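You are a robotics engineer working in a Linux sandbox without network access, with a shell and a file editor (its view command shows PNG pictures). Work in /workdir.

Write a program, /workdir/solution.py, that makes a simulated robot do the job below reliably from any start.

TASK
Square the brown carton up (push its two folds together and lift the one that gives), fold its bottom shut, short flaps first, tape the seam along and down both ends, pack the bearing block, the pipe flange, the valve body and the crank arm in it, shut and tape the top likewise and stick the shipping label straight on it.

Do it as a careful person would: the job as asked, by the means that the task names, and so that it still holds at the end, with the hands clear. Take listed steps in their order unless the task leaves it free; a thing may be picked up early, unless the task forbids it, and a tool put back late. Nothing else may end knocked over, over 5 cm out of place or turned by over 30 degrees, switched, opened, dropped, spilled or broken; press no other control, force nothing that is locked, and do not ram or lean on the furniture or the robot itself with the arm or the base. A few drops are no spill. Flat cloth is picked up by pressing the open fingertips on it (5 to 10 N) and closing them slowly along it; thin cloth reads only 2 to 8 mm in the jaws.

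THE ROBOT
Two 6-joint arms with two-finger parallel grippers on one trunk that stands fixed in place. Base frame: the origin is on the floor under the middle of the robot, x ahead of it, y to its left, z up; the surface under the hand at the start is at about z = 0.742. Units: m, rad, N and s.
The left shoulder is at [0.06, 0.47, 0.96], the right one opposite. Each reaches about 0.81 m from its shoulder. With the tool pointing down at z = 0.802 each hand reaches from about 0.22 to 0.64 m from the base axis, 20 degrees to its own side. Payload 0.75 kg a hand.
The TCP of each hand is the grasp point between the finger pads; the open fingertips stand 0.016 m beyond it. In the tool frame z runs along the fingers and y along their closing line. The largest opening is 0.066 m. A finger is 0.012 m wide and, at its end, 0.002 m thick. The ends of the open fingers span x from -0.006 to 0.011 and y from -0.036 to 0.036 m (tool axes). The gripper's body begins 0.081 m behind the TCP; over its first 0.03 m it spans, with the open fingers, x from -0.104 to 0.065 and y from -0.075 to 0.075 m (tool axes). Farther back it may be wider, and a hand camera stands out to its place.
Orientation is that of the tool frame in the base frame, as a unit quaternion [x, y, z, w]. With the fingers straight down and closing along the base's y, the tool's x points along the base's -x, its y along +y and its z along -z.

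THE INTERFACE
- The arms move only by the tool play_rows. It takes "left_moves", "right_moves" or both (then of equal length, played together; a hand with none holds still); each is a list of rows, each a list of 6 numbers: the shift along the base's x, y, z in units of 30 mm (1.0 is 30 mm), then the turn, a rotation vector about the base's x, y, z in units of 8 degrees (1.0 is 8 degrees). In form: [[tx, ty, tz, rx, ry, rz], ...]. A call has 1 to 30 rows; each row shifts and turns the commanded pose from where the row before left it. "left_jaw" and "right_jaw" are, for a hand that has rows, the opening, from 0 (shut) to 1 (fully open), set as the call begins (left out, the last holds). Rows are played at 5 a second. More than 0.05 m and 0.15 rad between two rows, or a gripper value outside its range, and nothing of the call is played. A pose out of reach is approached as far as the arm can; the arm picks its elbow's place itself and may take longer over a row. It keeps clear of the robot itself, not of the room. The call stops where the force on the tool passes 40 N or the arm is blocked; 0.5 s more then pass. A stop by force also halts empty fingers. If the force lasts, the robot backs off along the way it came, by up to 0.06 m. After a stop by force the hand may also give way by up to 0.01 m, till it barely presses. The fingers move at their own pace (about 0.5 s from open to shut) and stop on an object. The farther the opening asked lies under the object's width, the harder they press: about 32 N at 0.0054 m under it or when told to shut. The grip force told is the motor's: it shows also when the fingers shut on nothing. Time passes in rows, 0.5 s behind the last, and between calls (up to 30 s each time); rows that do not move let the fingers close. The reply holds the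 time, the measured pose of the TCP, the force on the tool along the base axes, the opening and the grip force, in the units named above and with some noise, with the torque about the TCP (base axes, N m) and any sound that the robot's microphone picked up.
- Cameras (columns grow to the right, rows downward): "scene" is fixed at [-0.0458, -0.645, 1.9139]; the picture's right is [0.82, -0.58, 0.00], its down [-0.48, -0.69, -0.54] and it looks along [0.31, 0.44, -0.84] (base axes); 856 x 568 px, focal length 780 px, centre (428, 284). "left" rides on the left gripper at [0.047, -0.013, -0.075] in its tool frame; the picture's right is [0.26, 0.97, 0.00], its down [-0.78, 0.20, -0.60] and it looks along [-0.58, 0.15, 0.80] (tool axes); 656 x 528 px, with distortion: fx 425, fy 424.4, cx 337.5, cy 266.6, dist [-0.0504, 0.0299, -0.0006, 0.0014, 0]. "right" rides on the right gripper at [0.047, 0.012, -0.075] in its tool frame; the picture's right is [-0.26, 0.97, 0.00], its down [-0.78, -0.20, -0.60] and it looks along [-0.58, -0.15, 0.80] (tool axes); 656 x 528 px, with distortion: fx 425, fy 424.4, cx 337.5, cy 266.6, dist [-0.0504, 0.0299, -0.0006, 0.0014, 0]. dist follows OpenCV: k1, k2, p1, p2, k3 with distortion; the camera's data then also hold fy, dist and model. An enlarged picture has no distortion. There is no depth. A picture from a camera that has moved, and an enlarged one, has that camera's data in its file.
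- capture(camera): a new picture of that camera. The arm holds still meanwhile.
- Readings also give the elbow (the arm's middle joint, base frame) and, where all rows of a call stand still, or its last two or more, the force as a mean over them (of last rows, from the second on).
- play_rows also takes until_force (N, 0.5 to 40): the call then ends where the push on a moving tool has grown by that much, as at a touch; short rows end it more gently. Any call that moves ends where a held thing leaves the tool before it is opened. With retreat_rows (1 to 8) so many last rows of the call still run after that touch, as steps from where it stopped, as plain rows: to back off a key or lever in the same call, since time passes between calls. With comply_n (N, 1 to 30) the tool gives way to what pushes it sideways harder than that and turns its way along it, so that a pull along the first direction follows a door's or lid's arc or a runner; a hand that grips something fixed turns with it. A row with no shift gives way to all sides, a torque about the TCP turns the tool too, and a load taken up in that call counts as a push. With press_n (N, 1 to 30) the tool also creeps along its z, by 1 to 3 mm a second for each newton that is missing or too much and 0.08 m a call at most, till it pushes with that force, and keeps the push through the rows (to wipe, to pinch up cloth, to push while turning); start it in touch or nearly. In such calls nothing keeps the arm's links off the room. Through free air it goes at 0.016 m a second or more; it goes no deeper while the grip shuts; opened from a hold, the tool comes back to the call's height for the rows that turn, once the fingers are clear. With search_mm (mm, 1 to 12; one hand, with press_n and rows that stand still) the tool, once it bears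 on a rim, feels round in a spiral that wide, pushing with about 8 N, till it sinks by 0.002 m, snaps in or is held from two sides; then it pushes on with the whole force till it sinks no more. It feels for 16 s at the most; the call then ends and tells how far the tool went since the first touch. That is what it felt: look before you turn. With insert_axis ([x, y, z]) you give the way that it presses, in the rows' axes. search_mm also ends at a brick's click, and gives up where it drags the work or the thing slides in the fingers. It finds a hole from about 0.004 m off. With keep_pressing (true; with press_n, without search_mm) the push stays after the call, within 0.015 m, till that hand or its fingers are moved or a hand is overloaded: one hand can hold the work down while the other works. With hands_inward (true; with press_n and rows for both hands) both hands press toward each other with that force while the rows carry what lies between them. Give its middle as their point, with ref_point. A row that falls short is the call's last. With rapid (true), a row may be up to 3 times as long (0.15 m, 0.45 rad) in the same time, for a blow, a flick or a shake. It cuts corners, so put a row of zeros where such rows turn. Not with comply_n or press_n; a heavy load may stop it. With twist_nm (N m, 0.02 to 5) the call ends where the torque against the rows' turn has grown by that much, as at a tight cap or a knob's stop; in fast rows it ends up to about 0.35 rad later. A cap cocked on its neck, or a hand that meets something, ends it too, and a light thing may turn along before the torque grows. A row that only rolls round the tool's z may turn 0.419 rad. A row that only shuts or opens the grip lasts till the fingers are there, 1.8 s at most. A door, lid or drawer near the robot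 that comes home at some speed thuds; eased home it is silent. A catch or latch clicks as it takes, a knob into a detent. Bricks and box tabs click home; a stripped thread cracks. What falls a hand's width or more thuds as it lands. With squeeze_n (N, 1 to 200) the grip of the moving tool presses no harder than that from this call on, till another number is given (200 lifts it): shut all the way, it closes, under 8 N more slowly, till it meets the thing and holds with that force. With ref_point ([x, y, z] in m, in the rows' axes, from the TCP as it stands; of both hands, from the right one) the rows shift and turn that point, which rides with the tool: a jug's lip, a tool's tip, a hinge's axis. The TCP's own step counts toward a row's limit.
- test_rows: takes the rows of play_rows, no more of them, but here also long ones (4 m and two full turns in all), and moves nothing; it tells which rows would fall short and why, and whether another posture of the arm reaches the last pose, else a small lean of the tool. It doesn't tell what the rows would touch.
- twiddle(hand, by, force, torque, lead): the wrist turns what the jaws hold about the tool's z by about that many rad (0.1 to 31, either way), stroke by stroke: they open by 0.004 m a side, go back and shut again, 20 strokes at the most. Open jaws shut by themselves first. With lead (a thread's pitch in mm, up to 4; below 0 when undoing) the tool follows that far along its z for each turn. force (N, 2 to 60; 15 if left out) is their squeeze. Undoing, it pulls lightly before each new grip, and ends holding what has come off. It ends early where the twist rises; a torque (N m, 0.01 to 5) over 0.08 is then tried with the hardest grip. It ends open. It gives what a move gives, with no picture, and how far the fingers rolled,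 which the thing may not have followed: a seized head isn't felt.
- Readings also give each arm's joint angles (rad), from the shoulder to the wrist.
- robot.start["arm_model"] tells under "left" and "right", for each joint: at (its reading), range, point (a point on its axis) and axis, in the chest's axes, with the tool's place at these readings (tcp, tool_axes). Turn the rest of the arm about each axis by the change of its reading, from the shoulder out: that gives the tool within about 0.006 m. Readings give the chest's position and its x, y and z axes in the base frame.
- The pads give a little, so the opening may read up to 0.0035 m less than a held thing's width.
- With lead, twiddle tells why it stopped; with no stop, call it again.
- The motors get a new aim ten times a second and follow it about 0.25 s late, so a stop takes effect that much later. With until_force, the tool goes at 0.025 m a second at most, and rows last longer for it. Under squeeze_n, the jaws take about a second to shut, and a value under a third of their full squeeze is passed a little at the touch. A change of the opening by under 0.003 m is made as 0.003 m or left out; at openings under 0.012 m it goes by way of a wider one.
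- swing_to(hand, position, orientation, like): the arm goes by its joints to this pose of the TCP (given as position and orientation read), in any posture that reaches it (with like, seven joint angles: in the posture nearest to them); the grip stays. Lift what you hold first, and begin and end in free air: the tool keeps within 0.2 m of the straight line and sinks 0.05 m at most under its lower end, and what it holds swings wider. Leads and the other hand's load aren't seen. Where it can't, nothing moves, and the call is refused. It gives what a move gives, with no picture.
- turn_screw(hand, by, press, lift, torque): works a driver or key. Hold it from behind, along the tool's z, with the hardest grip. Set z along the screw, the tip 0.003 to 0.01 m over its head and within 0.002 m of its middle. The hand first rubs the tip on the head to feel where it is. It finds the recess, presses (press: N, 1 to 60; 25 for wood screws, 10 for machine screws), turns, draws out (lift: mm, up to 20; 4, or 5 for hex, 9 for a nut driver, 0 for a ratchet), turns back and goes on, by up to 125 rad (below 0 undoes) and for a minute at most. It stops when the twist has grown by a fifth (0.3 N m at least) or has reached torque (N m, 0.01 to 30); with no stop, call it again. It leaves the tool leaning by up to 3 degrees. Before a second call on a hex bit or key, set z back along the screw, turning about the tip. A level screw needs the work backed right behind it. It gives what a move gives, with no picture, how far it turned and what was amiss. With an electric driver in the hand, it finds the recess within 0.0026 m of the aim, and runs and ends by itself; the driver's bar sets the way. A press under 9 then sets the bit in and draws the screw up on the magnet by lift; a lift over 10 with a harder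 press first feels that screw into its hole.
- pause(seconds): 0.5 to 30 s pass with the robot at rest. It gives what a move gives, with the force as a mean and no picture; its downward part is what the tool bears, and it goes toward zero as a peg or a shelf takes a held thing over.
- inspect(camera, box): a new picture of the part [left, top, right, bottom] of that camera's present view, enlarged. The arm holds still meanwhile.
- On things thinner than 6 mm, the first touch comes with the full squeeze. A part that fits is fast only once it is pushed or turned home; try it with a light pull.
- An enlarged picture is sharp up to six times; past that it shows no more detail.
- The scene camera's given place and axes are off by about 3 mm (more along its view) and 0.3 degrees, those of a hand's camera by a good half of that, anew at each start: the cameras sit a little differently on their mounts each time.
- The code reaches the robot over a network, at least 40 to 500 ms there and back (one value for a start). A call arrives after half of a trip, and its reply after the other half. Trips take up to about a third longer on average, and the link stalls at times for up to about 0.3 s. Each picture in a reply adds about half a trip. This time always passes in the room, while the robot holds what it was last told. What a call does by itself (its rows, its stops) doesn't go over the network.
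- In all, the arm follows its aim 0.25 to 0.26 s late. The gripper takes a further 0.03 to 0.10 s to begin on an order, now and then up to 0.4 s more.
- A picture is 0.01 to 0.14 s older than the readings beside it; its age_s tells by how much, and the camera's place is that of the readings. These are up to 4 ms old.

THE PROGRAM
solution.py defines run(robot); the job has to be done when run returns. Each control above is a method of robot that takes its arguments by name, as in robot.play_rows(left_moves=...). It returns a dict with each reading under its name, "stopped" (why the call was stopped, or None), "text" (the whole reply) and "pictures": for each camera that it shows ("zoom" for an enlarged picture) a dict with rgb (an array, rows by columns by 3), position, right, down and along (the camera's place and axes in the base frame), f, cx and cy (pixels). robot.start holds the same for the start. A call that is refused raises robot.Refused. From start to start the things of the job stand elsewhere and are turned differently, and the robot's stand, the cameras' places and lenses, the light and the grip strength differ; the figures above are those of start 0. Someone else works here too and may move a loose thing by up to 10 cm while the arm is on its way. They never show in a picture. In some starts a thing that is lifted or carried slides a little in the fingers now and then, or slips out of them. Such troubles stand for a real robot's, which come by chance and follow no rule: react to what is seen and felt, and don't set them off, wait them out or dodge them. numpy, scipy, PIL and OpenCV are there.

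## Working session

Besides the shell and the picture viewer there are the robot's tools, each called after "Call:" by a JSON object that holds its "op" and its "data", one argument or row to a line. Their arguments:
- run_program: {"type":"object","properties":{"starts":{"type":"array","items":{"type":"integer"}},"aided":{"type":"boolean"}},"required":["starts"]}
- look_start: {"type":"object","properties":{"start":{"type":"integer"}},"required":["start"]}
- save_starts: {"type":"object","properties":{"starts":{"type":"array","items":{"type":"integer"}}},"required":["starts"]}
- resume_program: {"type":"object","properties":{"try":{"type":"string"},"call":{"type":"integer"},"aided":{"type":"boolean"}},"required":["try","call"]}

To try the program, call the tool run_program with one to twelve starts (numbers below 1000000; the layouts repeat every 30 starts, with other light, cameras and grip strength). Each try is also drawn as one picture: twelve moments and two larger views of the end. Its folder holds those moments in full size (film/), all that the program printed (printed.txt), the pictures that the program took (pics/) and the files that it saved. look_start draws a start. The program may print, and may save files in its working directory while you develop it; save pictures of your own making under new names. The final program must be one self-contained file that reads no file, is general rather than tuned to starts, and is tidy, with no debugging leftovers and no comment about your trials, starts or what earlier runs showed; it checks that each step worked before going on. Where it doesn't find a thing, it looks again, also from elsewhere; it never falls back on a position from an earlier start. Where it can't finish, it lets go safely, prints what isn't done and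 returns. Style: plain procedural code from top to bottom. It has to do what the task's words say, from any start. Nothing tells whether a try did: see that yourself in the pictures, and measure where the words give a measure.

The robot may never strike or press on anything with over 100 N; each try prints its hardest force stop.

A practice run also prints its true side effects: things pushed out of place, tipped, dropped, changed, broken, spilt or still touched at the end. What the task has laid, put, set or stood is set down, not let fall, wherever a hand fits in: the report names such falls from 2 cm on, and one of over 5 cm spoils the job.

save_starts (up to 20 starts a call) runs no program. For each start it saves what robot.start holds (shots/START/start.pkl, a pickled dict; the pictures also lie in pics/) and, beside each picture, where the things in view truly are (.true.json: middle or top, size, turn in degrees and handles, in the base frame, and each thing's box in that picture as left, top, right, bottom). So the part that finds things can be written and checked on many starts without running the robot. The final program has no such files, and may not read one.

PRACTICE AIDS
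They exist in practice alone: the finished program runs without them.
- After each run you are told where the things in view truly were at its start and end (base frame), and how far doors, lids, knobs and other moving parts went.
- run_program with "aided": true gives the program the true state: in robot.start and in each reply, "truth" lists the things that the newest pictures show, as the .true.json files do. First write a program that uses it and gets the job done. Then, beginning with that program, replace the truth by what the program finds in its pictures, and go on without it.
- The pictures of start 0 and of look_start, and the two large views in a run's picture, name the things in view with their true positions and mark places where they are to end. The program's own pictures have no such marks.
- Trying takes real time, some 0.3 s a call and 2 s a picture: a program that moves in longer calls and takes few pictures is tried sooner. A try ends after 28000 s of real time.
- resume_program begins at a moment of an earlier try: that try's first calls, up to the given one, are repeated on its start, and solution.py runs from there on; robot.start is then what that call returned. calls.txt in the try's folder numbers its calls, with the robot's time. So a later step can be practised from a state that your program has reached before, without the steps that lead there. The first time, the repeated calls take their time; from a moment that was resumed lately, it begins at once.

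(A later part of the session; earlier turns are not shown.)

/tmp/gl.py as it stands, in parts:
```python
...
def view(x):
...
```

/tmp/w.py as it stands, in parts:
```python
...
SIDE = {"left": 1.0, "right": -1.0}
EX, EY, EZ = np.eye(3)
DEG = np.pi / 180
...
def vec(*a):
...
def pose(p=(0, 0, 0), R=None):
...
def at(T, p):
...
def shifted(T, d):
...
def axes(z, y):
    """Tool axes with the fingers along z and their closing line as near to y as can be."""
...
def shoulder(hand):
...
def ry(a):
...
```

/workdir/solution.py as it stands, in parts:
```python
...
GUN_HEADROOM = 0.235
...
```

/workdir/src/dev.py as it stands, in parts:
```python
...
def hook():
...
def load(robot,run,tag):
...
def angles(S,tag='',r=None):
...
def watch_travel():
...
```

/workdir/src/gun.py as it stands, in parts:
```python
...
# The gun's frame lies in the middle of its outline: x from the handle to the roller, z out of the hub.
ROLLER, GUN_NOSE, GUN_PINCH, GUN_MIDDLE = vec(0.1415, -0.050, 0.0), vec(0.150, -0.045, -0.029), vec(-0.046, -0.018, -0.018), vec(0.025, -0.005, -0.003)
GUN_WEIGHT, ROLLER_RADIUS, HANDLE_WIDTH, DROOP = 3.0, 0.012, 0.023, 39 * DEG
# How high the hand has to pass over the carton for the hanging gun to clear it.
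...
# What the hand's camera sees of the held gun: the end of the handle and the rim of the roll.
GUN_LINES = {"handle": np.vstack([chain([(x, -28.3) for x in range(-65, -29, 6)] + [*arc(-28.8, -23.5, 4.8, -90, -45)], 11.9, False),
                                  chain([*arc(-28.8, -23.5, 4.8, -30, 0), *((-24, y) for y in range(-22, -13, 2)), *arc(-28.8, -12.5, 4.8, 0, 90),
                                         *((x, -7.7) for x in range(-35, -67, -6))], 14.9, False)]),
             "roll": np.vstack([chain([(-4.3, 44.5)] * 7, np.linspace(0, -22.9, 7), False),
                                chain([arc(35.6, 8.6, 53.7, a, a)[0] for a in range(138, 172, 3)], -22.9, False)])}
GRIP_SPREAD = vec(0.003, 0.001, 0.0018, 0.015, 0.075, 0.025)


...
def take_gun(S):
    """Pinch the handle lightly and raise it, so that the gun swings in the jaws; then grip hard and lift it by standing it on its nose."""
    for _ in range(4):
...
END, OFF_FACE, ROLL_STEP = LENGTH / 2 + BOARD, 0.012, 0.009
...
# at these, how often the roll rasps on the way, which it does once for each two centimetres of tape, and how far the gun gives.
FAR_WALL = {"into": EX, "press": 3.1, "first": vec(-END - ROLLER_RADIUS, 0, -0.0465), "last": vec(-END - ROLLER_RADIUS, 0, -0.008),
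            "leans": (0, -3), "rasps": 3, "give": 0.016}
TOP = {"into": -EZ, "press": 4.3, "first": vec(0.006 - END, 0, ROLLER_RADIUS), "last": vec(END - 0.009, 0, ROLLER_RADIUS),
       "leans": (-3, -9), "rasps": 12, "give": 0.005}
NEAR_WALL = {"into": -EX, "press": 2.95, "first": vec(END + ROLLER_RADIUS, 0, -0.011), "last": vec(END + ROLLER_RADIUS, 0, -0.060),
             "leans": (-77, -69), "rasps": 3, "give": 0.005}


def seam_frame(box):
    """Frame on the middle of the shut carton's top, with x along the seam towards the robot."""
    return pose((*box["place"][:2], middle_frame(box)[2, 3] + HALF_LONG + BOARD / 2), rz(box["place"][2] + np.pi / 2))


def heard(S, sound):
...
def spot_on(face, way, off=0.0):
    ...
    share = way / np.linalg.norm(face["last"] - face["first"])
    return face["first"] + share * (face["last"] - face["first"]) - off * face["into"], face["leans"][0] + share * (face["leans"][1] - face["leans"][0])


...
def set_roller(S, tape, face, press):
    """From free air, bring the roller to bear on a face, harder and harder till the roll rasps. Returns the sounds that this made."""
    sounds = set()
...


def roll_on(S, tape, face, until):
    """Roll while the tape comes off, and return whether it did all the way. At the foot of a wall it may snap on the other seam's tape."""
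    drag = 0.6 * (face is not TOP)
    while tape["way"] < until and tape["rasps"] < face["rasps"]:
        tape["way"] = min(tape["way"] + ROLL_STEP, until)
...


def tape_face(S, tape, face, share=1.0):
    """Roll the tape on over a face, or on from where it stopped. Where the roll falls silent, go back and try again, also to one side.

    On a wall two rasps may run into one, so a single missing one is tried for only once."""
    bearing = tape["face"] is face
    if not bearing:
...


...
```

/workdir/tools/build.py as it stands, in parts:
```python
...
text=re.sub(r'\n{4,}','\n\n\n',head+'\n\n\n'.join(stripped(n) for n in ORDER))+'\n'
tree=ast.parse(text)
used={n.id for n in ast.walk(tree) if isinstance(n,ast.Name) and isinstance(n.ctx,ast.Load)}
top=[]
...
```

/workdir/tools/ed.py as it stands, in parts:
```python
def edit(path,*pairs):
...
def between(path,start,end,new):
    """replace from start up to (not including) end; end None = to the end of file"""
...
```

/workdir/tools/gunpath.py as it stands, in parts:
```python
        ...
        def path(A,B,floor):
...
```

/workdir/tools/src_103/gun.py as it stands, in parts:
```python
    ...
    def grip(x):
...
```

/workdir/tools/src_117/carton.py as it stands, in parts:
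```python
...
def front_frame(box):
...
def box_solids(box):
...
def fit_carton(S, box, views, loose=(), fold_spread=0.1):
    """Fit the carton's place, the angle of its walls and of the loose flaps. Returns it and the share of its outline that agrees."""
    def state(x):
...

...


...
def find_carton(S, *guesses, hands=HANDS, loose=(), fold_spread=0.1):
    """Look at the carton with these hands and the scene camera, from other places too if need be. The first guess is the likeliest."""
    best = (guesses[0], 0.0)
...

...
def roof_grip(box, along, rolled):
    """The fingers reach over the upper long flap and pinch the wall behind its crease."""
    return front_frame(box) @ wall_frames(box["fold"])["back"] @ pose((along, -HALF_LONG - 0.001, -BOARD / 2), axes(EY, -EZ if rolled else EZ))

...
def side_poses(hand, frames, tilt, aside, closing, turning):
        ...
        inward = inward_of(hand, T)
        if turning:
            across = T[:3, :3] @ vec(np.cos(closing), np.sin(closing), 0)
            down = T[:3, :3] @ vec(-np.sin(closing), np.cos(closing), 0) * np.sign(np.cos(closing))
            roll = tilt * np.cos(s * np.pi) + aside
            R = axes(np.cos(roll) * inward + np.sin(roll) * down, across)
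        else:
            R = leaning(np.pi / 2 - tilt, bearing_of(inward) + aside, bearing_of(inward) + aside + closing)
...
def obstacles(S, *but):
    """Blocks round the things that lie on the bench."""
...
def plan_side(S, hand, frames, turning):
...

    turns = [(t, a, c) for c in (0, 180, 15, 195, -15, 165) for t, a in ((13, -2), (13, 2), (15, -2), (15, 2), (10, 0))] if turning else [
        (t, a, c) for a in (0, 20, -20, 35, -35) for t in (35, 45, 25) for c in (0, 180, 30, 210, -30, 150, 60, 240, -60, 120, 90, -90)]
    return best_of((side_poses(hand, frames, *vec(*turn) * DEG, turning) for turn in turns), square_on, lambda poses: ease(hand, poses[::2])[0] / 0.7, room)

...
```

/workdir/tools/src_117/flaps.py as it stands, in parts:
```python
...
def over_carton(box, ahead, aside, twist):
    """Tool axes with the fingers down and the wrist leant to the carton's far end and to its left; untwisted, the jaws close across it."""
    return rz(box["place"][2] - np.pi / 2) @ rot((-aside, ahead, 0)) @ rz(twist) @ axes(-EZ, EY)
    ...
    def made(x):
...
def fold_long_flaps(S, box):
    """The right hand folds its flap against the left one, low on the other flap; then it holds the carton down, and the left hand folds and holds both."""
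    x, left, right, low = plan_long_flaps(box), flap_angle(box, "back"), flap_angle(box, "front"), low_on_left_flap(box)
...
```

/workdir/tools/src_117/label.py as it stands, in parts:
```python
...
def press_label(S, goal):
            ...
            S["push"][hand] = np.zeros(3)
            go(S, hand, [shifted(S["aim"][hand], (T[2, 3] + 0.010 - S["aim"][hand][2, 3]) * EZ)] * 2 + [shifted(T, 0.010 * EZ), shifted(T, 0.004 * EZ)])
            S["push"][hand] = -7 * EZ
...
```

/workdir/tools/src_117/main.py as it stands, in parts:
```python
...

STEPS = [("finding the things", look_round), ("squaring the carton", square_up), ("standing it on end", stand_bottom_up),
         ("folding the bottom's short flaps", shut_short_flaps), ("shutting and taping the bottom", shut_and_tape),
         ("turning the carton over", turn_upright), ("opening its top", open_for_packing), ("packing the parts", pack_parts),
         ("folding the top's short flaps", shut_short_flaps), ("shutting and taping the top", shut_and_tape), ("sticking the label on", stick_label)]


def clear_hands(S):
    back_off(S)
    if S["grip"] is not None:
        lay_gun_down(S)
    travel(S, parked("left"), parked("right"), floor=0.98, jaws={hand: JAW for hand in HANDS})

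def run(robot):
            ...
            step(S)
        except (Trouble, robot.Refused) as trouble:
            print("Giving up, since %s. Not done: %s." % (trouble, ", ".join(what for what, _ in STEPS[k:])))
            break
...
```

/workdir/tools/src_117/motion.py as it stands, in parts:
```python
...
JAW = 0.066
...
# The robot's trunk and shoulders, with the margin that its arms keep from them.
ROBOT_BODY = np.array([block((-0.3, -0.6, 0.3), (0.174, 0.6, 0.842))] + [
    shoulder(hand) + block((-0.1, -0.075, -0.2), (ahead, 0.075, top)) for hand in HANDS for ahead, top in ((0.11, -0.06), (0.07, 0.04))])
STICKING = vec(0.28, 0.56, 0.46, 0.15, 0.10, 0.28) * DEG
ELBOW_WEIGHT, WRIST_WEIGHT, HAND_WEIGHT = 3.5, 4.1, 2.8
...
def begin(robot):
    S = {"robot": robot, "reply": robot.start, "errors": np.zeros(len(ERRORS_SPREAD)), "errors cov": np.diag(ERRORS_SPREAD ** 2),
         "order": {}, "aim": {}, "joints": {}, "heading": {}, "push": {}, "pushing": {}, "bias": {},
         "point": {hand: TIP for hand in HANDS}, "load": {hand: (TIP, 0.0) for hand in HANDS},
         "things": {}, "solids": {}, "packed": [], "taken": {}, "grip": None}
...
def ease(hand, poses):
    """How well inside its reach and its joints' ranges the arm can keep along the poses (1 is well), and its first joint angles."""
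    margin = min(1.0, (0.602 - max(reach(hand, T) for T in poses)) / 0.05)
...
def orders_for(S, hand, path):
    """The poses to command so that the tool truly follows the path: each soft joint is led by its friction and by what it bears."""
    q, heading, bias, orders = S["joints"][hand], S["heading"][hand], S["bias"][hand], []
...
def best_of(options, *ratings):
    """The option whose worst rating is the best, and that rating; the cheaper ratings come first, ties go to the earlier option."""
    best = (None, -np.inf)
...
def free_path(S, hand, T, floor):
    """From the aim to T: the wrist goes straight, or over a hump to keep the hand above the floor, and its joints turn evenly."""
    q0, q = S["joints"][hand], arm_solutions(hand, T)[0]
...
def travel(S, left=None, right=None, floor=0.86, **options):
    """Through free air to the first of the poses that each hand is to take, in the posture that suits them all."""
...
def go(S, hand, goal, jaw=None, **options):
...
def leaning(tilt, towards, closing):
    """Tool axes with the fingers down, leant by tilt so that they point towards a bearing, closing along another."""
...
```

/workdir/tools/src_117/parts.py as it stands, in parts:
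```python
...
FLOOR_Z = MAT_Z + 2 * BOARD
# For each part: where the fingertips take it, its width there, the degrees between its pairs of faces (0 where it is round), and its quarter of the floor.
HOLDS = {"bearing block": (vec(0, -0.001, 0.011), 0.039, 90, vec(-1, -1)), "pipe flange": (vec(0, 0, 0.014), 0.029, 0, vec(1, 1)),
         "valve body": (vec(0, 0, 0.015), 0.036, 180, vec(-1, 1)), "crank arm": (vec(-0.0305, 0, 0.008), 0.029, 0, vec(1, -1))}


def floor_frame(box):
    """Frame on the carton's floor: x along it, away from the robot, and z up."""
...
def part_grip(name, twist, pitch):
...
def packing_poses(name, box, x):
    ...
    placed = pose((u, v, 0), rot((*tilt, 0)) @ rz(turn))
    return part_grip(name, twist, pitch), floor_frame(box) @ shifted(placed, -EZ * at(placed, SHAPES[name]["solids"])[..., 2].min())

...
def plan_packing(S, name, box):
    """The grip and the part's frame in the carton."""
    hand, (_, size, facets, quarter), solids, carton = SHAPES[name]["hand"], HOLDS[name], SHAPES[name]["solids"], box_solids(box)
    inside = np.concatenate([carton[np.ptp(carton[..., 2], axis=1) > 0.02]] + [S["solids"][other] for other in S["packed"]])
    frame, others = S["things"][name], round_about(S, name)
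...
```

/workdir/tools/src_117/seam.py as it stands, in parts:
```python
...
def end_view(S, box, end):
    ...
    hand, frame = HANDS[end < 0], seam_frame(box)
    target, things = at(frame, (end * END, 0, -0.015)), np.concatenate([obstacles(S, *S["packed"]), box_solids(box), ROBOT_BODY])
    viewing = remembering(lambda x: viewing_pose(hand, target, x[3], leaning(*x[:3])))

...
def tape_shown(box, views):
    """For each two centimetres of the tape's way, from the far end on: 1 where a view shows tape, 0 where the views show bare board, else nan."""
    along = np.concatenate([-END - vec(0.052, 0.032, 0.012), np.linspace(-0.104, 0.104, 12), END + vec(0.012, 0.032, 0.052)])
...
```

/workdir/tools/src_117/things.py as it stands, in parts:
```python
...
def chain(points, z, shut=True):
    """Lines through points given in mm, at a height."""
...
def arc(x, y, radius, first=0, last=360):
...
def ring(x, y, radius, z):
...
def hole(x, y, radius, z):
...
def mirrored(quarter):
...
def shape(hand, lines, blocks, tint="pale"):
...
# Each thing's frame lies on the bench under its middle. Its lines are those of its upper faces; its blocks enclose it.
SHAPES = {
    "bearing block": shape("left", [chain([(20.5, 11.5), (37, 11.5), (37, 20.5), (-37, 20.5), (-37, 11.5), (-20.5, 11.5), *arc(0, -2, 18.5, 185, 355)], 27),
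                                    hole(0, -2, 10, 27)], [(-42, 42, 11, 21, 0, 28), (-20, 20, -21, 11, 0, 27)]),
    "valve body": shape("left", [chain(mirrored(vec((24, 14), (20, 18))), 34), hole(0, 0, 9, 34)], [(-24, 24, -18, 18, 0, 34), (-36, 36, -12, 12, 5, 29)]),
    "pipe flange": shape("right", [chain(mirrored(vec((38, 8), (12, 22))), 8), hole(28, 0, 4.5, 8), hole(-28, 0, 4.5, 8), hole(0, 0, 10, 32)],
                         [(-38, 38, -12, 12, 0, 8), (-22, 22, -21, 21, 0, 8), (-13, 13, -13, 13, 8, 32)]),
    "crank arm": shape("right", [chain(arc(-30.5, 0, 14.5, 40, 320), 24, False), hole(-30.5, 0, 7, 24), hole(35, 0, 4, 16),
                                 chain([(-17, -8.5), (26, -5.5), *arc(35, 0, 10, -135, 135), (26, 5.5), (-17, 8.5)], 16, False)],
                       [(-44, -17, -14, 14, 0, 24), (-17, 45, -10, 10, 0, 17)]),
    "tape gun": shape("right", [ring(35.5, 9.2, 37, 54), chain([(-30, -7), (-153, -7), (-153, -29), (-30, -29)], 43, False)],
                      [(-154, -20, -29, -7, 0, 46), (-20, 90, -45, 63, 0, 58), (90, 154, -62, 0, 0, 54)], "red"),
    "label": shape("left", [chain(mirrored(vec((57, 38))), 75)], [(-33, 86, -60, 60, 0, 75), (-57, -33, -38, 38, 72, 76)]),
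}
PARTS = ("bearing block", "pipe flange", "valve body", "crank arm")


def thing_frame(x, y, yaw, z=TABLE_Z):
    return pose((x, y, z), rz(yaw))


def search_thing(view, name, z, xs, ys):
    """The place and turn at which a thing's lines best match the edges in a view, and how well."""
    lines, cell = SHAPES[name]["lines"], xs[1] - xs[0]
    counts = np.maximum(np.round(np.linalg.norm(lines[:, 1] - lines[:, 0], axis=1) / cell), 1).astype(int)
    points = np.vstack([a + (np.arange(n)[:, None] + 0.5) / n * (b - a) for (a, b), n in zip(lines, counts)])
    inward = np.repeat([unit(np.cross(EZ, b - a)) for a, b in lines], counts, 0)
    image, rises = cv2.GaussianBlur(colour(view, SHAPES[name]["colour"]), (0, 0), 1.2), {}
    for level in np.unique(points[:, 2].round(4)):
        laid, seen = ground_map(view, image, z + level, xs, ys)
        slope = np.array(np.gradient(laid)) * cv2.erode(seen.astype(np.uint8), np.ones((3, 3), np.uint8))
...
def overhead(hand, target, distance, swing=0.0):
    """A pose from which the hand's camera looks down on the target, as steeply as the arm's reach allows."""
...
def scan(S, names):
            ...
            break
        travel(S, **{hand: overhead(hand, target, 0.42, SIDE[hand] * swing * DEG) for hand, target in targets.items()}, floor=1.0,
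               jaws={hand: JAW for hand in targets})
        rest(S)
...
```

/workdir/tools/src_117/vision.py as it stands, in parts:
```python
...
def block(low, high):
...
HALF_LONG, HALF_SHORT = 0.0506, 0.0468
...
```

```bash
cd /workdir; cat src/square.py; cat src/HEAD.txt
```

```text
from label import *

# ---------------------------------------------------------------- squaring up

FOLD_LIMIT = 135 * DEG
# Tilt, bearing of the fingers and bearing of their closing line, as the left hand turns out of the rising wall's way.
LEFT_TURNS = vec((25, 31, -14), (24, 45, 30), (19, 80, 65), (12, 90, 90)) * DEG


def wedge_point(grip):
    """The end of the outer finger's pad, with the jaws open: the wedge that takes a fold at its hinge line."""
    return vec(0.004, SIDE[grip["hand"]] * (-1 if grip["rolled"] else 1) * JAW / 2, 0.016)


def wedge(S, grip):
    return at(inv(grip["frame"]), at(tool(S, grip["hand"]), wedge_point(grip)))


def wedge_pose(grip, u, z, tilt, towards, closing, out=0.0):
    R = grip["frame"][:3, :3] @ ry(-SIDE[grip["hand"]] * out) @ leaning(tilt, towards, closing + (0.0 if grip["rolled"] else np.pi))
    return pose(at(grip["frame"], (u, grip["v"], z)) - R @ wedge_point(grip), R)


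def upper_fold(left, fold):
    """Where the fold that gives lies, for the other one at u = left."""
    return vec(left + LENGTH + WIDTH * np.cos(fold), BOARD + WIDTH * np.sin(fold))


def turn_poses(grip, u):
    return [wedge_pose(grip, u - back, 0.001, *turn) for turn, back in zip(LEFT_TURNS, (0, 0.002, 0.004, 0.004))]


def stop_pose(grip, u, z, fold):
    """The left hand as a stop at the lower fold, leaning away as far as the rising wall needs."""
    return wedge_pose(grip, u, z, *LEFT_TURNS[-1], max(0.0, fold - (42 if grip["rolled"] else 54) * DEG))


def lifting_pose(grip, u, z, fold=0.0):
    return wedge_pose(grip, u, z, 18 * DEG, np.pi, 0.0, max(0.0, fold - 60 * DEG) / 4)


def squaring_grips(frame):
    """Where along its fold each hand takes it, and the way round that suits its arm best."""
    grips = []
    for hand, v in (("left", np.clip(0.15 * frame[0, 0], -0.03, 0.03)), ("right", -0.03)):
        ways = [{"hand": hand, "frame": frame, "v": v, "rolled": rolled} for rolled in (False, True)]
        for grip in ways:
            if hand == "left":
                grip["poses"] = turn_poses(grip, -0.117) + [stop_pose(grip, u, 0.01, a * DEG) for u, a in ((-0.09, 55), (-0.06, 70), (-0.03, 84))]
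            else:
                grip["poses"] = [lifting_pose(grip, *upper_fold(u, a * DEG), a * DEG) for u, a in ((-0.11, 0), (-0.02, 84), (-0.02, 135))]
        grips.append(max(ways, key=lambda grip: ease(hand, grip["poses"])[0]))
    return grips


def squeeze_folds(S, low, high, fold, force, down=0.0):
    """Set both hands to push along the line between the two folds."""
    along = low["frame"][:3, :3] @ unit(np.insert(upper_fold(0, fold), 1, high["v"] - low["v"]))
    force = min(force, strongest_push(S, "right", along))
    S["push"] = {"left": min(0.7 * force, strongest_push(S, "left", along) * 0.8) * along * vec(1, 1, 0) - down * EZ, "right": -force * along}


def spare(S, low, high, fold):
    """By how much the wedges stand farther apart than the folds would at this angle."""
    span = np.linalg.norm(wedge(S, high) - wedge(S, low))
    return span - np.hypot(np.linalg.norm(upper_fold(0, fold) - (0, BOARD)), high["v"] - low["v"])


def slide_onto_fold(S, high, start, end, level):
    """Bring the right wedge in level, putting its height right on the way."""
    S["push"]["right"] = np.zeros(3)
    go(S, "right", lifting_pose(high, start, level), step=0.008)
    for u in np.arange(start - 0.005, end, -0.005):
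        go(S, "right", lifting_pose(high, u, level), step=0.005)
        note("glide", wedge(S, high) * 1000, level * 1000)
        S["bias"]["right"][2] += np.clip(0.55 * (level - wedge(S, high)[2]), -0.003, 0.003)


def break_open(S, low, high, mat):
    """Push the flat carton's folds together at their hinge lines and lift the right one. Returns whether it gave."""
    for height in (0.0092, 0.0078, 0.0106, 0.0092):
        stop = wedge(S, low)[0]
        slide_onto_fold(S, high, min(stop + 0.412, 0.292), stop + 0.366, mat + height)
        u, _, z = wedge(S, high)
        squeeze_folds(S, low, high, FLAT_FOLD, 18.0, 9.0)
        move(S, turn_poses(low, stop)[0], [lifting_pose(high, u, z)] * 3)
        before = spare(S, low, high, FLAT_FOLD)
        move(S, turn_poses(low, stop)[0], lifting_pose(high, u - 0.002, z + 0.028), step=0.004)
        shrunk = before - spare(S, low, high, FLAT_FOLD)
        note("lifted", height, S["push"]["right"], wedge(S, low) * 1000, wedge(S, high) * 1000, before * 1000, shrunk * 1000)
        peek(S, "lifted")
        if abs(before) < 0.008 and 0.001 < shrunk < 0.005:
            return True
        squeeze_folds(S, low, high, FLAT_FOLD, 3.0, 9.0)
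        move(S, turn_poses(low, stop)[0], lifting_pose(high, u, z), step=0.005)
        if abs(before) > 0.008 or shrunk > 0.005:
            break
    return False


def raise_walls(S, low, high, fold):
    """Go on pushing the folds together till the walls stand upright, shoving the carton clear of the left side's things."""
    stop = wedge(S, low)[0]
    over = wedge(S, high)[2] - upper_fold(0, fold)[1]

    def lifted(angle, shift=0.0):
        return lifting_pose(high, *upper_fold(stop + 0.005 + shift, angle) + (0, over), angle)

    before = spare(S, low, high, fold)
    squeeze_folds(S, low, high, 38 * DEG, 6.0, 4.0)
    move(S, stop_pose(low, stop, 0.001, 0.0), [lifted(a) for a in np.linspace(fold, 38 * DEG, 4)[1:]], step=0.006)
    note("38", wedge(S, low) * 1000, wedge(S, high) * 1000, before, spare(S, low, high, 38 * DEG))
    peek(S, "38")
    if abs(spare(S, low, high, 38 * DEG) - before) > 0.009:
        squeeze_folds(S, low, high, fold, 3.0, 4.0)
        move(S, stop_pose(low, stop, 0.001, 0.0), lifted(fold), step=0.008)
        return False
    squeeze_folds(S, low, high, 84 * DEG, 4.0)
    steps = [(a * DEG, 0.095 * (a - 38) / 46) for a in np.linspace(38, 84, 7)[1:]]
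    move(S, [stop_pose(low, stop + shift, 0.007, a) for a, shift in steps], [lifted(a, shift) for a, shift in steps], step=0.008)
    note("84", wedge(S, low) * 1000, wedge(S, high) * 1000)
    peek(S, "84")
    return True


def overbend(S, low, high):
    """The right wedge alone takes the creases as far as they go, since they spring back, and lets them return."""
    turn, corner, left = high["frame"][:3, :3], wedge(S, high), wedge(S, low)[0] + 0.008
    fold = np.arccos(np.clip((corner[0] - left - LENGTH) / WIDTH, -1, 1))
    over = corner[2] - upper_fold(left, fold)[1]

    def sweep(start, end, press, drive):
        radial = turn @ vec(np.cos(end), 0, np.sin(end))
        S["push"]["right"] = -press * radial + drive * np.cross(radial, turn[:, 1])
        go(S, "right", [lifting_pose(high, *upper_fold(left, a) + (0, over), a) for a in np.linspace(start, end, 5)[1:]], step=0.008)
        note("sweep", end / DEG, wedge(S, high) * 1000, S["reply"]["right_contact_force"])

    sweep(fold, 90 * DEG, 12.0, 1.5)
    S["push"]["left"] = np.zeros(3)
    go(S, "left", [shifted(S["aim"]["left"], k * turn @ vec(-0.04, 0, 0.07)) for k in (1, 3)])
    peek(S, "off")
    sweep(90 * DEG, 102 * DEG, 8.0, 1.5)
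    sweep(102 * DEG, 116 * DEG, 1.0, 1.5)
    peek(S, "116")
    sweep(116 * DEG, FOLD_LIMIT, 0.0, 3.0)
    peek(S, "135")
    rest(S, 30)
    peek(S, "135")
    sweep(FOLD_LIMIT, 95 * DEG, 0.0, 0.0)
    go(S, "right", [shifted(S["aim"]["right"], turn @ vec(0.06, 0, up)) for up in (0.002, 0.06)], step=0.012)
    peek(S, "free")


def push_square(S, T, fold):
    """One go at squaring the carton that lies at T with its walls at this angle."""
    low, high = squaring_grips(T @ pose((0, 0, -BOARD)))
    flat = fold < 8 * DEG
    left, corner = turn_poses(low, -LENGTH / 2 - 0.007)[0 if flat else -1], upper_fold(-LENGTH / 2, fold)
    right, up = lifting_pose(high, corner[0] + 0.032, 0.0 if flat else corner[1]), 0.10 * EZ
    travel(S, [shifted(left, up)] + low["poses"][0 if flat else 3:], [shifted(right, up)] + high["poses"], jaws={"left": JAW, "right": JAW})
    move(S, [shifted(left, 0.02 * EZ), shifted(left, 0.01 * EZ)], [shifted(right, 0.02 * EZ), shifted(right, 0.01 * EZ)], step=0.02)
    settle(S, "left")
    S["push"]["left"] = -9 * EZ
    go(S, "left", left, step=0.004)
    if flat:
        feel(S, "right", -EZ, 0.024)
        note("mat", wedge(S, high) * 1000)
        if not break_open(S, low, high, wedge(S, high)[2]):
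            return
        fold = 12.5 * DEG
        squeeze_folds(S, low, high, fold, 10.0, 6.0)
        move(S, turn_poses(low, wedge(S, low)[0])[1:], S["aim"]["right"], turn=0.1)
        peek(S, "spun")
    else:
        slide_onto_fold(S, high, corner[0] + 0.032, wedge(S, low)[0] + corner[0] + LENGTH / 2, corner[1] - 0.002)
    if raise_walls(S, low, high, fold):
        overbend(S, low, high)


def lying_box(x, fold, shift=0.0):
    """The lying carton whose front wall has this place, shifted along its length."""
    return carton_state("lying", *at(lying(*x), (shift + WIDTH / 2 * np.cos(fold), 0, 0))[:2], x[2], fold)


def front_place(box):
    return vec(*front_frame(box)[:2, 3], box["place"][2])


def squaring_ratings(S, x):
    """How well the flat carton lies there for squaring: on the mat, within both arms' reach and with room for the hands."""
    low, high = squaring_grips(lying(*x) @ pose((0, 0, -BOARD)))
    things, stop = obstacles(S), at(lying(*x), (-LENGTH / 2 - 0.007, low["v"], 0))
    return [ease("left", low["poses"])[0] / 0.55, ease("right", high["poses"])[0] / 0.7,
            *(MAT_SIZE / 2 - abs(stop[:2] - S["mat"])) / 0.012, (0.075 - abs(x[0] - S["mat"][0])) / 0.04,
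            min(room_for(T, things, JAW) for T in (low["poses"][0], low["poses"][2], stop_pose(low, -0.117, 0.001, 0.0))) / 0.014,
            room_for(lifting_pose(high, 0.285, 0.0), things, JAW) / 0.010, clearance(flat_model(x)[0][1], things) / 0.012]


def drag_flat(S, start, goal):
    """Press on the flat carton with both hands and slide it over the mat."""
    frames, steps = [blend(lying(*start), lying(*goal), s) for s in np.linspace(0, 1, 6)], {}
    for hand, u, z in (("left", -0.05, 0.005), ("right", 0.105, 0.008)):
        grips = [tip_pose(vec(u, 0, z), leaning(20 * DEG, (1 - SIDE[hand]) * np.pi / 2 + SIDE[hand] * aside * DEG, closing * DEG))
                 for aside in (30, 60, 0) for closing in (90, -90, 60, -120, 120, -60)]
        grip = best_of(grips, lambda grip: (SIDE[hand] * (0.0275 - at(grip, HAND_HULL)[:, 0])).min() / 0.01,
                       lambda grip: ease(hand, [F @ grip for F in frames[::5]])[0] / 0.5, lambda grip: min(room_over_bench(S, F @ grip) for F in frames[::5]) / 0.015)[0]
        pull = 1.2 * unit(at(frames[-1] @ grip, TIP) - at(frames[0] @ grip, TIP))
        steps[hand] = [(shifted(frames[0] @ grip, 0.015 * EZ), np.zeros(3))] + [(F @ grip, (k > 0) * pull - 5 * EZ) for k, F in enumerate(frames)] + [(frames[-1] @ grip, -2 * EZ)]
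    come_to_flaps(S, steps, {hand: 0.0 for hand in HANDS}, 0.08)
    bear_along(S, {hand: steps[hand][1:] for hand in HANDS}, most=2.5)
    withdraw(S, *HANDS)


def square_up(S):
    """Square the carton, after sliding it to where the hands have room, till its walls stay near upright."""
    box, drags = S["box"], 0
    for _ in range(9):
        x, flat = front_place(box), box["fold"] < 8 * DEG
        note("ratings", np.round(squaring_ratings(S, x), 2))
        if flat and drags < 3 and min(squaring_ratings(S, x)) < 0.65:
            starts = [x] + [vec(ahead, aside, yaw * DEG) for ahead in S["mat"][0] + vec(-0.02, 0.02) for aside in (-0.03, 0.0, 0.03) for yaw in (-5, 5, 15)]
            goal = climb(starts, (0.012, 0.012, 0.05), lambda place: squaring_ratings(S, place), rounds=70)
            note("drag", goal, np.round(squaring_ratings(S, goal), 2))
            if min(squaring_ratings(S, goal)) > min(squaring_ratings(S, x)) + 0.2:
                attempt(S, drag_flat, x, goal)
                box, drags = find_carton(S, lying_box(goal, FLAT_FOLD), box, fold_spread=0.01), drags + 1
                peek(S, "dragged")
                continue
        if attempt(S, push_square, lying(*x), FLAT_FOLD if flat else box["fold"]):
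            withdraw(S, *HANDS)
        box = find_carton(S, *(lying_box(x, fold * DEG, shift) for fold, shift in ((86, 0.095), (2, 0), (18, 0), (35, 0.04), (60, 0.08))), fold_spread=0.25)
        peek(S, "squared")
        if box["fold"] > 76 * DEG:
            return
    raise Trouble("the carton doesn't stay square")
"""Square a flat carton up, shut and tape its bottom, pack four parts, shut and tape its top and label it.

The program calibrates its cameras and joints on the flat carton, finds each thing by fitting its outline to the
pictures, and leads the soft joints by what they bear. S is a dict that holds the robot and all that is known.
Lengths are in metres, angles in radians unless named degrees, and poses are 4 x 4 matrices in the base frame.
"""
```

```bash
cd /workdir; grep -n "inside = (np.abs" -B6 -A4 src/survey.py; grep -n "slope = np.column_stack" -B2 -A2 src/vision.py; python3 - <<'EOF'
import sys; sys.path.insert(0,'tools')
from ed import *
edit('motion.py',
('''ROBOT_BODY = np.array([block((-0.3, -0.6, 0.3), (0.174, 0.6, 0.842))] + [
    shoulder(hand) + block((-0.1, -0.075, -0.2), (ahead, 0.075, top)) for hand in HANDS for ahead, top in ((0.11, -0.06), (0.07, 0.04))])''',
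'''ROBOT_BODY = np.array([block((-0.3, -0.6, 0.3), (0.174, 0.6, 0.842))]
                      + [shoulder(hand) + block((-0.1, -0.075, -0.2), (ahead, 0.075, top))
                         for hand in HANDS for ahead, top in ((0.11, -0.06), (0.07, 0.04))])'''),
('''    S = {"robot": robot, "reply": robot.start, "errors": np.zeros(len(ERRORS_SPREAD)), "errors cov": np.diag(ERRORS_SPREAD ** 2),
''','''    S = {"robot": robot, "reply": robot.start,
         "errors": np.zeros(len(ERRORS_SPREAD)), "errors cov": np.diag(ERRORS_SPREAD ** 2),
'''),
('How well inside its reach and its joints\' ranges the arm can keep along the poses (1 is well), and its first joint angles.','How well the arm keeps inside its reach and its joints\' ranges along the poses (1 is well), and its first angles.'),
('The poses to command so that the tool truly follows the path: each soft joint is led by its friction and by what it bears.','The poses to command so that the tool truly follows the path: each soft joint is led by its friction and its load.'),
('The option whose worst rating is the best, and that rating; the cheaper ratings come first, ties go to the earlier option.','The option whose worst rating is the best, and that rating. Ties go to the earlier option.'),
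('From the aim to T: the wrist goes straight, or over a hump to keep the hand above the floor, and its joints turn evenly.','From the aim to T: the wrist goes straight, or over a hump to keep the hand above the floor, and turns evenly.'))
edit('carton.py',
('Fit the carton\'s place, the angle of its walls and of the loose flaps. Returns it and the share of its outline that agrees.','Fit the carton\'s place, its walls\' angle and its loose flaps. Returns it and the share of its outline that agrees.'),
('Look at the carton with these hands and the scene camera, from other places too if need be. The first guess is the likeliest.','Look at the carton with these hands and the scene camera, from other places if need be. The first guess is likeliest.'),
('''    return front_frame(box) @ wall_frames(box["fold"])["back"] @ pose((along, -HALF_LONG - 0.001, -BOARD / 2), axes(EY, -EZ if rolled else EZ))''',
'''    roof = front_frame(box) @ wall_frames(box["fold"])["back"]
    return roof @ pose((along, -HALF_LONG - 0.001, -BOARD / 2), axes(EY, -EZ if rolled else EZ))'''),
('''    turns = [(t, a, c) for c in (0, 180, 15, 195, -15, 165) for t, a in ((13, -2), (13, 2), (15, -2), (15, 2), (10, 0))] if turning else [
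        (t, a, c) for a in (0, 20, -20, 35, -35) for t in (35, 45, 25) for c in (0, 180, 30, 210, -30, 150, 60, 240, -60, 120, 90, -90)]
''','''    if turning:
        turns = [(t, a, c) for c in (0, 180, 15, 195, -15, 165) for t, a in ((13, -2), (13, 2), (15, -2), (15, 2), (10, 0))]
    else:
        turns = [(t, a, c) for a in (0, 20, -20, 35, -35) for t in (35, 45, 25)
                 for c in (0, 180, 30, 210, -30, 150, 60, 240, -60, 120, 90, -90)]
'''))
between('things.py','SHAPES = {\n','PARTS = (','''SHAPES = {
    "bearing block": shape(
        "left",
        [chain([(20.5, 11.5), (37, 11.5), (37, 20.5), (-37, 20.5), (-37, 11.5), (-20.5, 11.5), *arc(0, -2, 18.5, 185, 355)], 27),
         hole(0, -2, 10, 27)],
        [(-42, 42, 11, 21, 0, 28), (-20, 20, -21, 11, 0, 27)]),
    "valve body": shape(
        "left",
        [chain(mirrored(vec((24, 14), (20, 18))), 34), hole(0, 0, 9, 34)],
        [(-24, 24, -18, 18, 0, 34), (-36, 36, -12, 12, 5, 29)]),
    "pipe flange": shape(
        "right",
        [chain(mirrored(vec((38, 8), (12, 22))), 8), hole(28, 0, 4.5, 8), hole(-28, 0, 4.5, 8), hole(0, 0, 10, 32)],
        [(-38, 38, -12, 12, 0, 8), (-22, 22, -21, 21, 0, 8), (-13, 13, -13, 13, 8, 32)]),
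    "crank arm": shape(
        "right",
        [chain(arc(-30.5, 0, 14.5, 40, 320), 24, False), hole(-30.5, 0, 7, 24), hole(35, 0, 4, 16),
         chain([(-17, -8.5), (26, -5.5), *arc(35, 0, 10, -135, 135), (26, 5.5), (-17, 8.5)], 16, False)],
        [(-44, -17, -14, 14, 0, 24), (-17, 45, -10, 10, 0, 17)]),
    "tape gun": shape(
        "right",
        [ring(35.5, 9.2, 37, 54), chain([(-30, -7), (-153, -7), (-153, -29), (-30, -29)], 43, False)],
        [(-154, -20, -29, -7, 0, 46), (-20, 90, -45, 63, 0, 58), (90, 154, -62, 0, 0, 54)], "red"),
    "label": shape(
        "left",
        [chain(mirrored(vec((57, 38))), 75)],
        [(-33, 86, -60, 60, 0, 75), (-57, -33, -38, 38, 72, 76)]),
}
''')
edit('things.py',
('''        travel(S, **{hand: overhead(hand, target, 0.42, SIDE[hand] * swing * DEG) for hand, target in targets.items()}, floor=1.0,
               jaws={hand: JAW for hand in targets})''','''        travel(S, **{hand: overhead(hand, target, 0.42, SIDE[hand] * swing * DEG) for hand, target in targets.items()},
               floor=1.0, jaws={hand: JAW for hand in targets})'''))
edit('flaps.py',
('Tool axes with the fingers down and the wrist leant to the carton\'s far end and to its left; untwisted, the jaws close across it.','Fingers down, with the wrist leant to the carton\'s far end and to its left; untwisted, the jaws close across it.'),
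('The right hand folds its flap against the left one, low on the other flap; then it holds the carton down, and the left hand folds and holds both.','The right hand folds its flap while the left one stops the carton, low on the other flap.\n\n    Then the right hand holds the carton down, and the left one folds its own flap and holds both.'))
edit('parts.py',
('''# For each part: where the fingertips take it, its width there, the degrees between its pairs of faces (0 where it is round), and its quarter of the floor.
HOLDS = {"bearing block": (vec(0, -0.001, 0.011), 0.039, 90, vec(-1, -1)), "pipe flange": (vec(0, 0, 0.014), 0.029, 0, vec(1, 1)),
         "valve body": (vec(0, 0, 0.015), 0.036, 180, vec(-1, 1)), "crank arm": (vec(-0.0305, 0, 0.008), 0.029, 0, vec(1, -1))}''',
'''# For each part: where the fingertips take it, its width there, the degrees between its pairs of faces (0 where it is round),
# and its quarter of the carton's floor.
HOLDS = {"bearing block": (vec(0, -0.001, 0.011), 0.039, 90, vec(-1, -1)),
         "pipe flange": (vec(0, 0, 0.014), 0.029, 0, vec(1, 1)),
         "valve body": (vec(0, 0, 0.015), 0.036, 180, vec(-1, 1)),
         "crank arm": (vec(-0.0305, 0, 0.008), 0.029, 0, vec(1, -1))}'''),
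('''    return part_grip(name, twist, pitch), floor_frame(box) @ shifted(placed, -EZ * at(placed, SHAPES[name]["solids"])[..., 2].min())''',
'''    lowest = at(placed, SHAPES[name]["solids"])[..., 2].min()
    return part_grip(name, twist, pitch), floor_frame(box) @ shifted(placed, -lowest * EZ)'''),
('''    hand, (_, size, facets, quarter), solids, carton = SHAPES[name]["hand"], HOLDS[name], SHAPES[name]["solids"], box_solids(box)
''','''    hand, solids, carton = SHAPES[name]["hand"], SHAPES[name]["solids"], box_solids(box)
    _, size, facets, quarter = HOLDS[name]
'''))
edit('gun.py',
('''ROLLER, GUN_NOSE, GUN_PINCH, GUN_MIDDLE = vec(0.1415, -0.050, 0.0), vec(0.150, -0.045, -0.029), vec(-0.046, -0.018, -0.018), vec(0.025, -0.005, -0.003)
''','''ROLLER, GUN_NOSE = vec(0.1415, -0.050, 0.0), vec(0.150, -0.045, -0.029)
GUN_PINCH, GUN_MIDDLE = vec(-0.046, -0.018, -0.018), vec(0.025, -0.005, -0.003)
'''),
('Pinch the handle lightly and raise it, so that the gun swings in the jaws; then grip hard and lift it by standing it on its nose.','Pinch the handle lightly and raise it, so that the gun swings in the jaws; then grip hard, stand it up and lift it.'),
('''    return face["first"] + share * (face["last"] - face["first"]) - off * face["into"], face["leans"][0] + share * (face["leans"][1] - face["leans"][0])''',
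'''    place = face["first"] + share * (face["last"] - face["first"]) - off * face["into"]
    return place, face["leans"][0] + share * (face["leans"][1] - face["leans"][0])'''),
('From free air, bring the roller to bear on a face, harder and harder till the roll rasps. Returns the sounds that this made.','From free air, bring the roller to bear on a face, harder and harder till the roll rasps. Returns the sounds heard.'),
('Roll while the tape comes off, and return whether it did all the way. At the foot of a wall it may snap on the other seam\'s tape.','Roll while the tape comes off, and return whether it did all the way.\n\n    At the foot of a wall it may snap on the other seam\'s tape.'),
('''Roll the tape on over a face, or on from where it stopped. Where the roll falls silent, go back and try again, also to one side.

    On a wall two rasps may run into one, so a single missing one is tried for only once.''','''Roll the tape on over a face, or on from where it stopped.

    Where the roll falls silent, go back and try again, also to one side. On a wall two rasps may run into one,
    so a single missing one is tried for only once.'''))
between('gun.py','GUN_LINES = {','GRIP_SPREAD =','''GUN_LINES = {
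    "handle": np.vstack([chain([*((x, -28.3) for x in range(-65, -29, 6)), *arc(-28.8, -23.5, 4.8, -90, -45)], 11.9, False),
                         chain([*arc(-28.8, -23.5, 4.8, -30, 0), *((-24, y) for y in range(-22, -13, 2)),
                                *arc(-28.8, -12.5, 4.8, 0, 90), *((x, -7.7) for x in range(-35, -67, -6))], 14.9, False)]),
    "roll": np.vstack([chain([(-4.3, 44.5)] * 7, np.linspace(0, -22.9, 7), False),
                       chain([arc(35.6, 8.6, 53.7, a, a)[0] for a in range(138, 172, 3)], -22.9, False)])}
''')
between('gun.py','FAR_WALL = {','\n\ndef seam_frame','''FAR_WALL = {"into": EX, "press": 3.1,
            "first": vec(-END - ROLLER_RADIUS, 0, -0.0465), "last": vec(-END - ROLLER_RADIUS, 0, -0.008),
            "leans": (0, -3), "rasps": 3, "give": 0.016}
TOP = {"into": -EZ, "press": 4.3,
       "first": vec(0.006 - END, 0, ROLLER_RADIUS), "last": vec(END - 0.009, 0, ROLLER_RADIUS),
       "leans": (-3, -9), "rasps": 12, "give": 0.005}
NEAR_WALL = {"into": -EX, "press": 2.95,
             "first": vec(END + ROLLER_RADIUS, 0, -0.011), "last": vec(END + ROLLER_RADIUS, 0, -0.060),
             "leans": (-77, -69), "rasps": 3, "give": 0.005}
''')
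edit('seam.py',
('''    target, things = at(frame, (end * END, 0, -0.015)), np.concatenate([obstacles(S, *S["packed"]), box_solids(box), ROBOT_BODY])
''','''    target = at(frame, (end * END, 0, -0.015))
    things = np.concatenate([obstacles(S, *S["packed"]), box_solids(box), ROBOT_BODY])
'''),
('For each two centimetres of the tape\'s way, from the far end on: 1 where a view shows tape, 0 where the views show bare board, else nan.','For each two centimetres of the tape\'s way: 1 where a view shows tape, 0 where the views show bare board, else nan.'))
edit('label.py',
('''            go(S, hand, [shifted(S["aim"][hand], (T[2, 3] + 0.010 - S["aim"][hand][2, 3]) * EZ)] * 2 + [shifted(T, 0.010 * EZ), shifted(T, 0.004 * EZ)])''',
'''            lifted = shifted(S["aim"][hand], (T[2, 3] + 0.010 - S["aim"][hand][2, 3]) * EZ)
            go(S, hand, [lifted, lifted, shifted(T, 0.010 * EZ), shifted(T, 0.004 * EZ)])'''))
edit('square.py',
('''    R = grip["frame"][:3, :3] @ ry(-SIDE[grip["hand"]] * out) @ leaning(tilt, towards, closing + (0.0 if grip["rolled"] else np.pi))
''','''    upright = leaning(tilt, towards, closing + (0.0 if grip["rolled"] else np.pi))
    R = grip["frame"][:3, :3] @ ry(-SIDE[grip["hand"]] * out) @ upright
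'''),
('''        steps[hand] = [(shifted(frames[0] @ grip, 0.015 * EZ), np.zeros(3))] + [(F @ grip, (k > 0) * pull - 5 * EZ) for k, F in enumerate(frames)] + [(frames[-1] @ grip, -2 * EZ)]''',
'''        sliding = [(F @ grip, (k > 0) * pull - 5 * EZ) for k, F in enumerate(frames)]
        steps[hand] = [(shifted(frames[0] @ grip, 0.015 * EZ), np.zeros(3)), *sliding, (frames[-1] @ grip, -2 * EZ)]'''))
edit('main.py',
('''        except (Trouble, robot.Refused) as trouble:
            print("Giving up''','''        except Exception as trouble:
            print("Giving up'''),
('''    except (Trouble, robot.Refused) as trouble:
        print("The hands''','''    except Exception as trouble:
        print("The hands'''),
('''STEPS = [("finding the things", look_round), ("squaring the carton", square_up), ("standing it on end", stand_bottom_up),
         ("folding the bottom's short flaps", shut_short_flaps), ("shutting and taping the bottom", shut_and_tape),
         ("turning the carton over", turn_upright), ("opening its top", open_for_packing), ("packing the parts", pack_parts),
         ("folding the top's short flaps", shut_short_flaps), ("shutting and taping the top", shut_and_tape), ("sticking the label on", stick_label)]''',
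'''STEPS = [("finding the things", look_round),
         ("squaring the carton", square_up),
         ("standing it on end", stand_bottom_up),
         ("folding the bottom's short flaps", shut_short_flaps),
         ("shutting and taping the bottom", shut_and_tape),
         ("turning the carton over", turn_upright),
         ("opening its top", open_for_packing),
         ("packing the parts", pack_parts),
         ("folding the top's short flaps", shut_short_flaps),
         ("shutting and taping the top", shut_and_tape),
         ("sticking the label on", stick_label)]'''))
EOF
cat tools/ed.py; sed -n 14,22p src/things.py >/dev/null; grep -n "SHAPES = " -A3 src/things.py | head; grep -n "^PARTS" src/things.py; grep -c "GRIP_SPREAD =" src/gun.py;  grep -n "def seam_frame" -B5 src/gun.py
```

```text
20-def best_rectangle(score, size, yaws):
21-    """Middle and yaw of the rectangle that covers the most of a ground map."""
22-    best, cell = (-np.inf,), GRID_X[1] - GRID_X[0]
23-    half = int(np.hypot(*size) / 2 / cell) + 1
24-    X, Y = np.mgrid[-half:half + 1, -half:half + 1] * cell
25-    for yaw in yaws:
26:        inside = (np.abs(X * np.cos(yaw) + Y * np.sin(yaw)) < size[0] / 2) & (np.abs(Y * np.cos(yaw) - X * np.sin(yaw)) < size[1] / 2)
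27-        total = cv2.filter2D(score, -1, inside.astype(np.float32) / inside.sum(), borderType=cv2.BORDER_CONSTANT)
28-        i, j = np.unravel_index(np.argmax(total), total.shape)
29-        if total[i, j] > best[0]:
30-            best = (total[i, j], vec(GRID_X[i], GRID_Y[j]), yaw)
222-                offset, strength = find_edges(view, name, p, normal, span * max(1.0, view["f"] / 1100))
223-                depth = (X - T[:3, 3]) @ T[:3, 2]
224:                slope = np.column_stack([normal * view["f"], -np.sum(normal * (p - view["c"]), 1)]) / depth[:, None] @ T[:3, :3].T
225-                J = np.zeros((len(s), len(z)))
226-                for k in range(n):
def edit(path,*pairs):
    path='/workdir/src/'+path
    s=open(path).read()
    for a,b in pairs:
        assert s.count(a)==1,(path,s.count(a),a)
        s=s.replace(a,b)
    open(path,'w').write(s)
def between(path,start,end,new):
    """replace from start up to (not including) end; end None = to the end of file"""
    path='/workdir/src/'+path
    s=open(path).read(); assert s.count(start)==1,(path,s.count(start),start)
    i=s.index(start); j=s.index(end,i+1) if end else len(s)
    open(path,'w').write(s[:i]+new+s[j:])
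35:SHAPES = {
36-    "bearing block": shape(
37-        "left",
38-        [chain([(20.5, 11.5), (37, 11.5), (37, 20.5), (-37, 20.5), (-37, 11.5), (-20.5, 11.5), *arc(0, -2, 18.5, 185, 355)], 27),
63:PARTS = ("bearing block", "pipe flange", "valve body", "crank arm")
1
175-NEAR_WALL = {"into": -EX, "press": 2.95,
176-             "first": vec(END + ROLLER_RADIUS, 0, -0.011), "last": vec(END + ROLLER_RADIUS, 0, -0.060),
177-             "leans": (-77, -69), "rasps": 3, "give": 0.005}
178-
179-
180:def seam_frame(box):
```

```bash
cd /workdir; python3 - <<'EOF'
import sys; sys.path.insert(0,'tools')
from ed import *
edit('survey.py',
('''        inside = (np.abs(X * np.cos(yaw) + Y * np.sin(yaw)) < size[0] / 2) & (np.abs(Y * np.cos(yaw) - X * np.sin(yaw)) < size[1] / 2)
''','''        along, across = X * np.cos(yaw) + Y * np.sin(yaw), Y * np.cos(yaw) - X * np.sin(yaw)
        inside = (np.abs(along) < size[0] / 2) & (np.abs(across) < size[1] / 2)
'''))
edit('vision.py',
('''                slope = np.column_stack([normal * view["f"], -np.sum(normal * (p - view["c"]), 1)]) / depth[:, None] @ T[:3, :3].T
''','''                slope = np.column_stack([normal * view["f"], -np.sum(normal * (p - view["c"]), 1)])
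                slope = slope / depth[:, None] @ T[:3, :3].T
'''))
edit('things.py',
('''        [chain([(20.5, 11.5), (37, 11.5), (37, 20.5), (-37, 20.5), (-37, 11.5), (-20.5, 11.5), *arc(0, -2, 18.5, 185, 355)], 27),
''','''        [chain([(20.5, 11.5), (37, 11.5), (37, 20.5), (-37, 20.5), (-37, 11.5), (-20.5, 11.5),
                *arc(0, -2, 18.5, 185, 355)], 27),
'''))
s=open('tools/build.py').read()
s=s.replace("tree=ast.parse(text)\nused","sys.path.insert(0,'/workdir/tools');import wrap\ntext=wrap.wrap(text)\ntree=ast.parse(text)\nused")
open('tools/build.py','w').write(s)
s=open('tools/go.sh').read().replace("hook()\n","hook(); watch_travel()\n");open('tools/go.sh','w').write(s)
EOF
python3 tools/build.py /tmp/built.py; awk 'length>128{print FNR": "$0}' /tmp/built.py; python3 - <<'EOF'
import sys,numpy as np,importlib.util
def load(p):
    s=importlib.util.spec_from_file_location('m'+str(hash(p)),p);m=importlib.util.module_from_spec(s);s.loader.exec_module(m);return m
a,b=load('/workdir/solution.py'),load('/tmp/built.py')
def same(x,y):
    if isinstance(x,dict): return x.keys()==y.keys() and all(same(x[k],y[k]) for k in x)
    if isinstance(x,(list,tuple)): return len(x)==len(y) and all(same(p,q) for p,q in zip(x,y))
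    if callable(x): return True
    return np.array_equal(x,y)
print([k for k in vars(a) if k.isupper() and not same(getattr(a,k),getattr(b,k))])
EOF
tools/go.sh "" ""
```

```text
unused: [] twice: []
2814 lines, longest 128
[]
```

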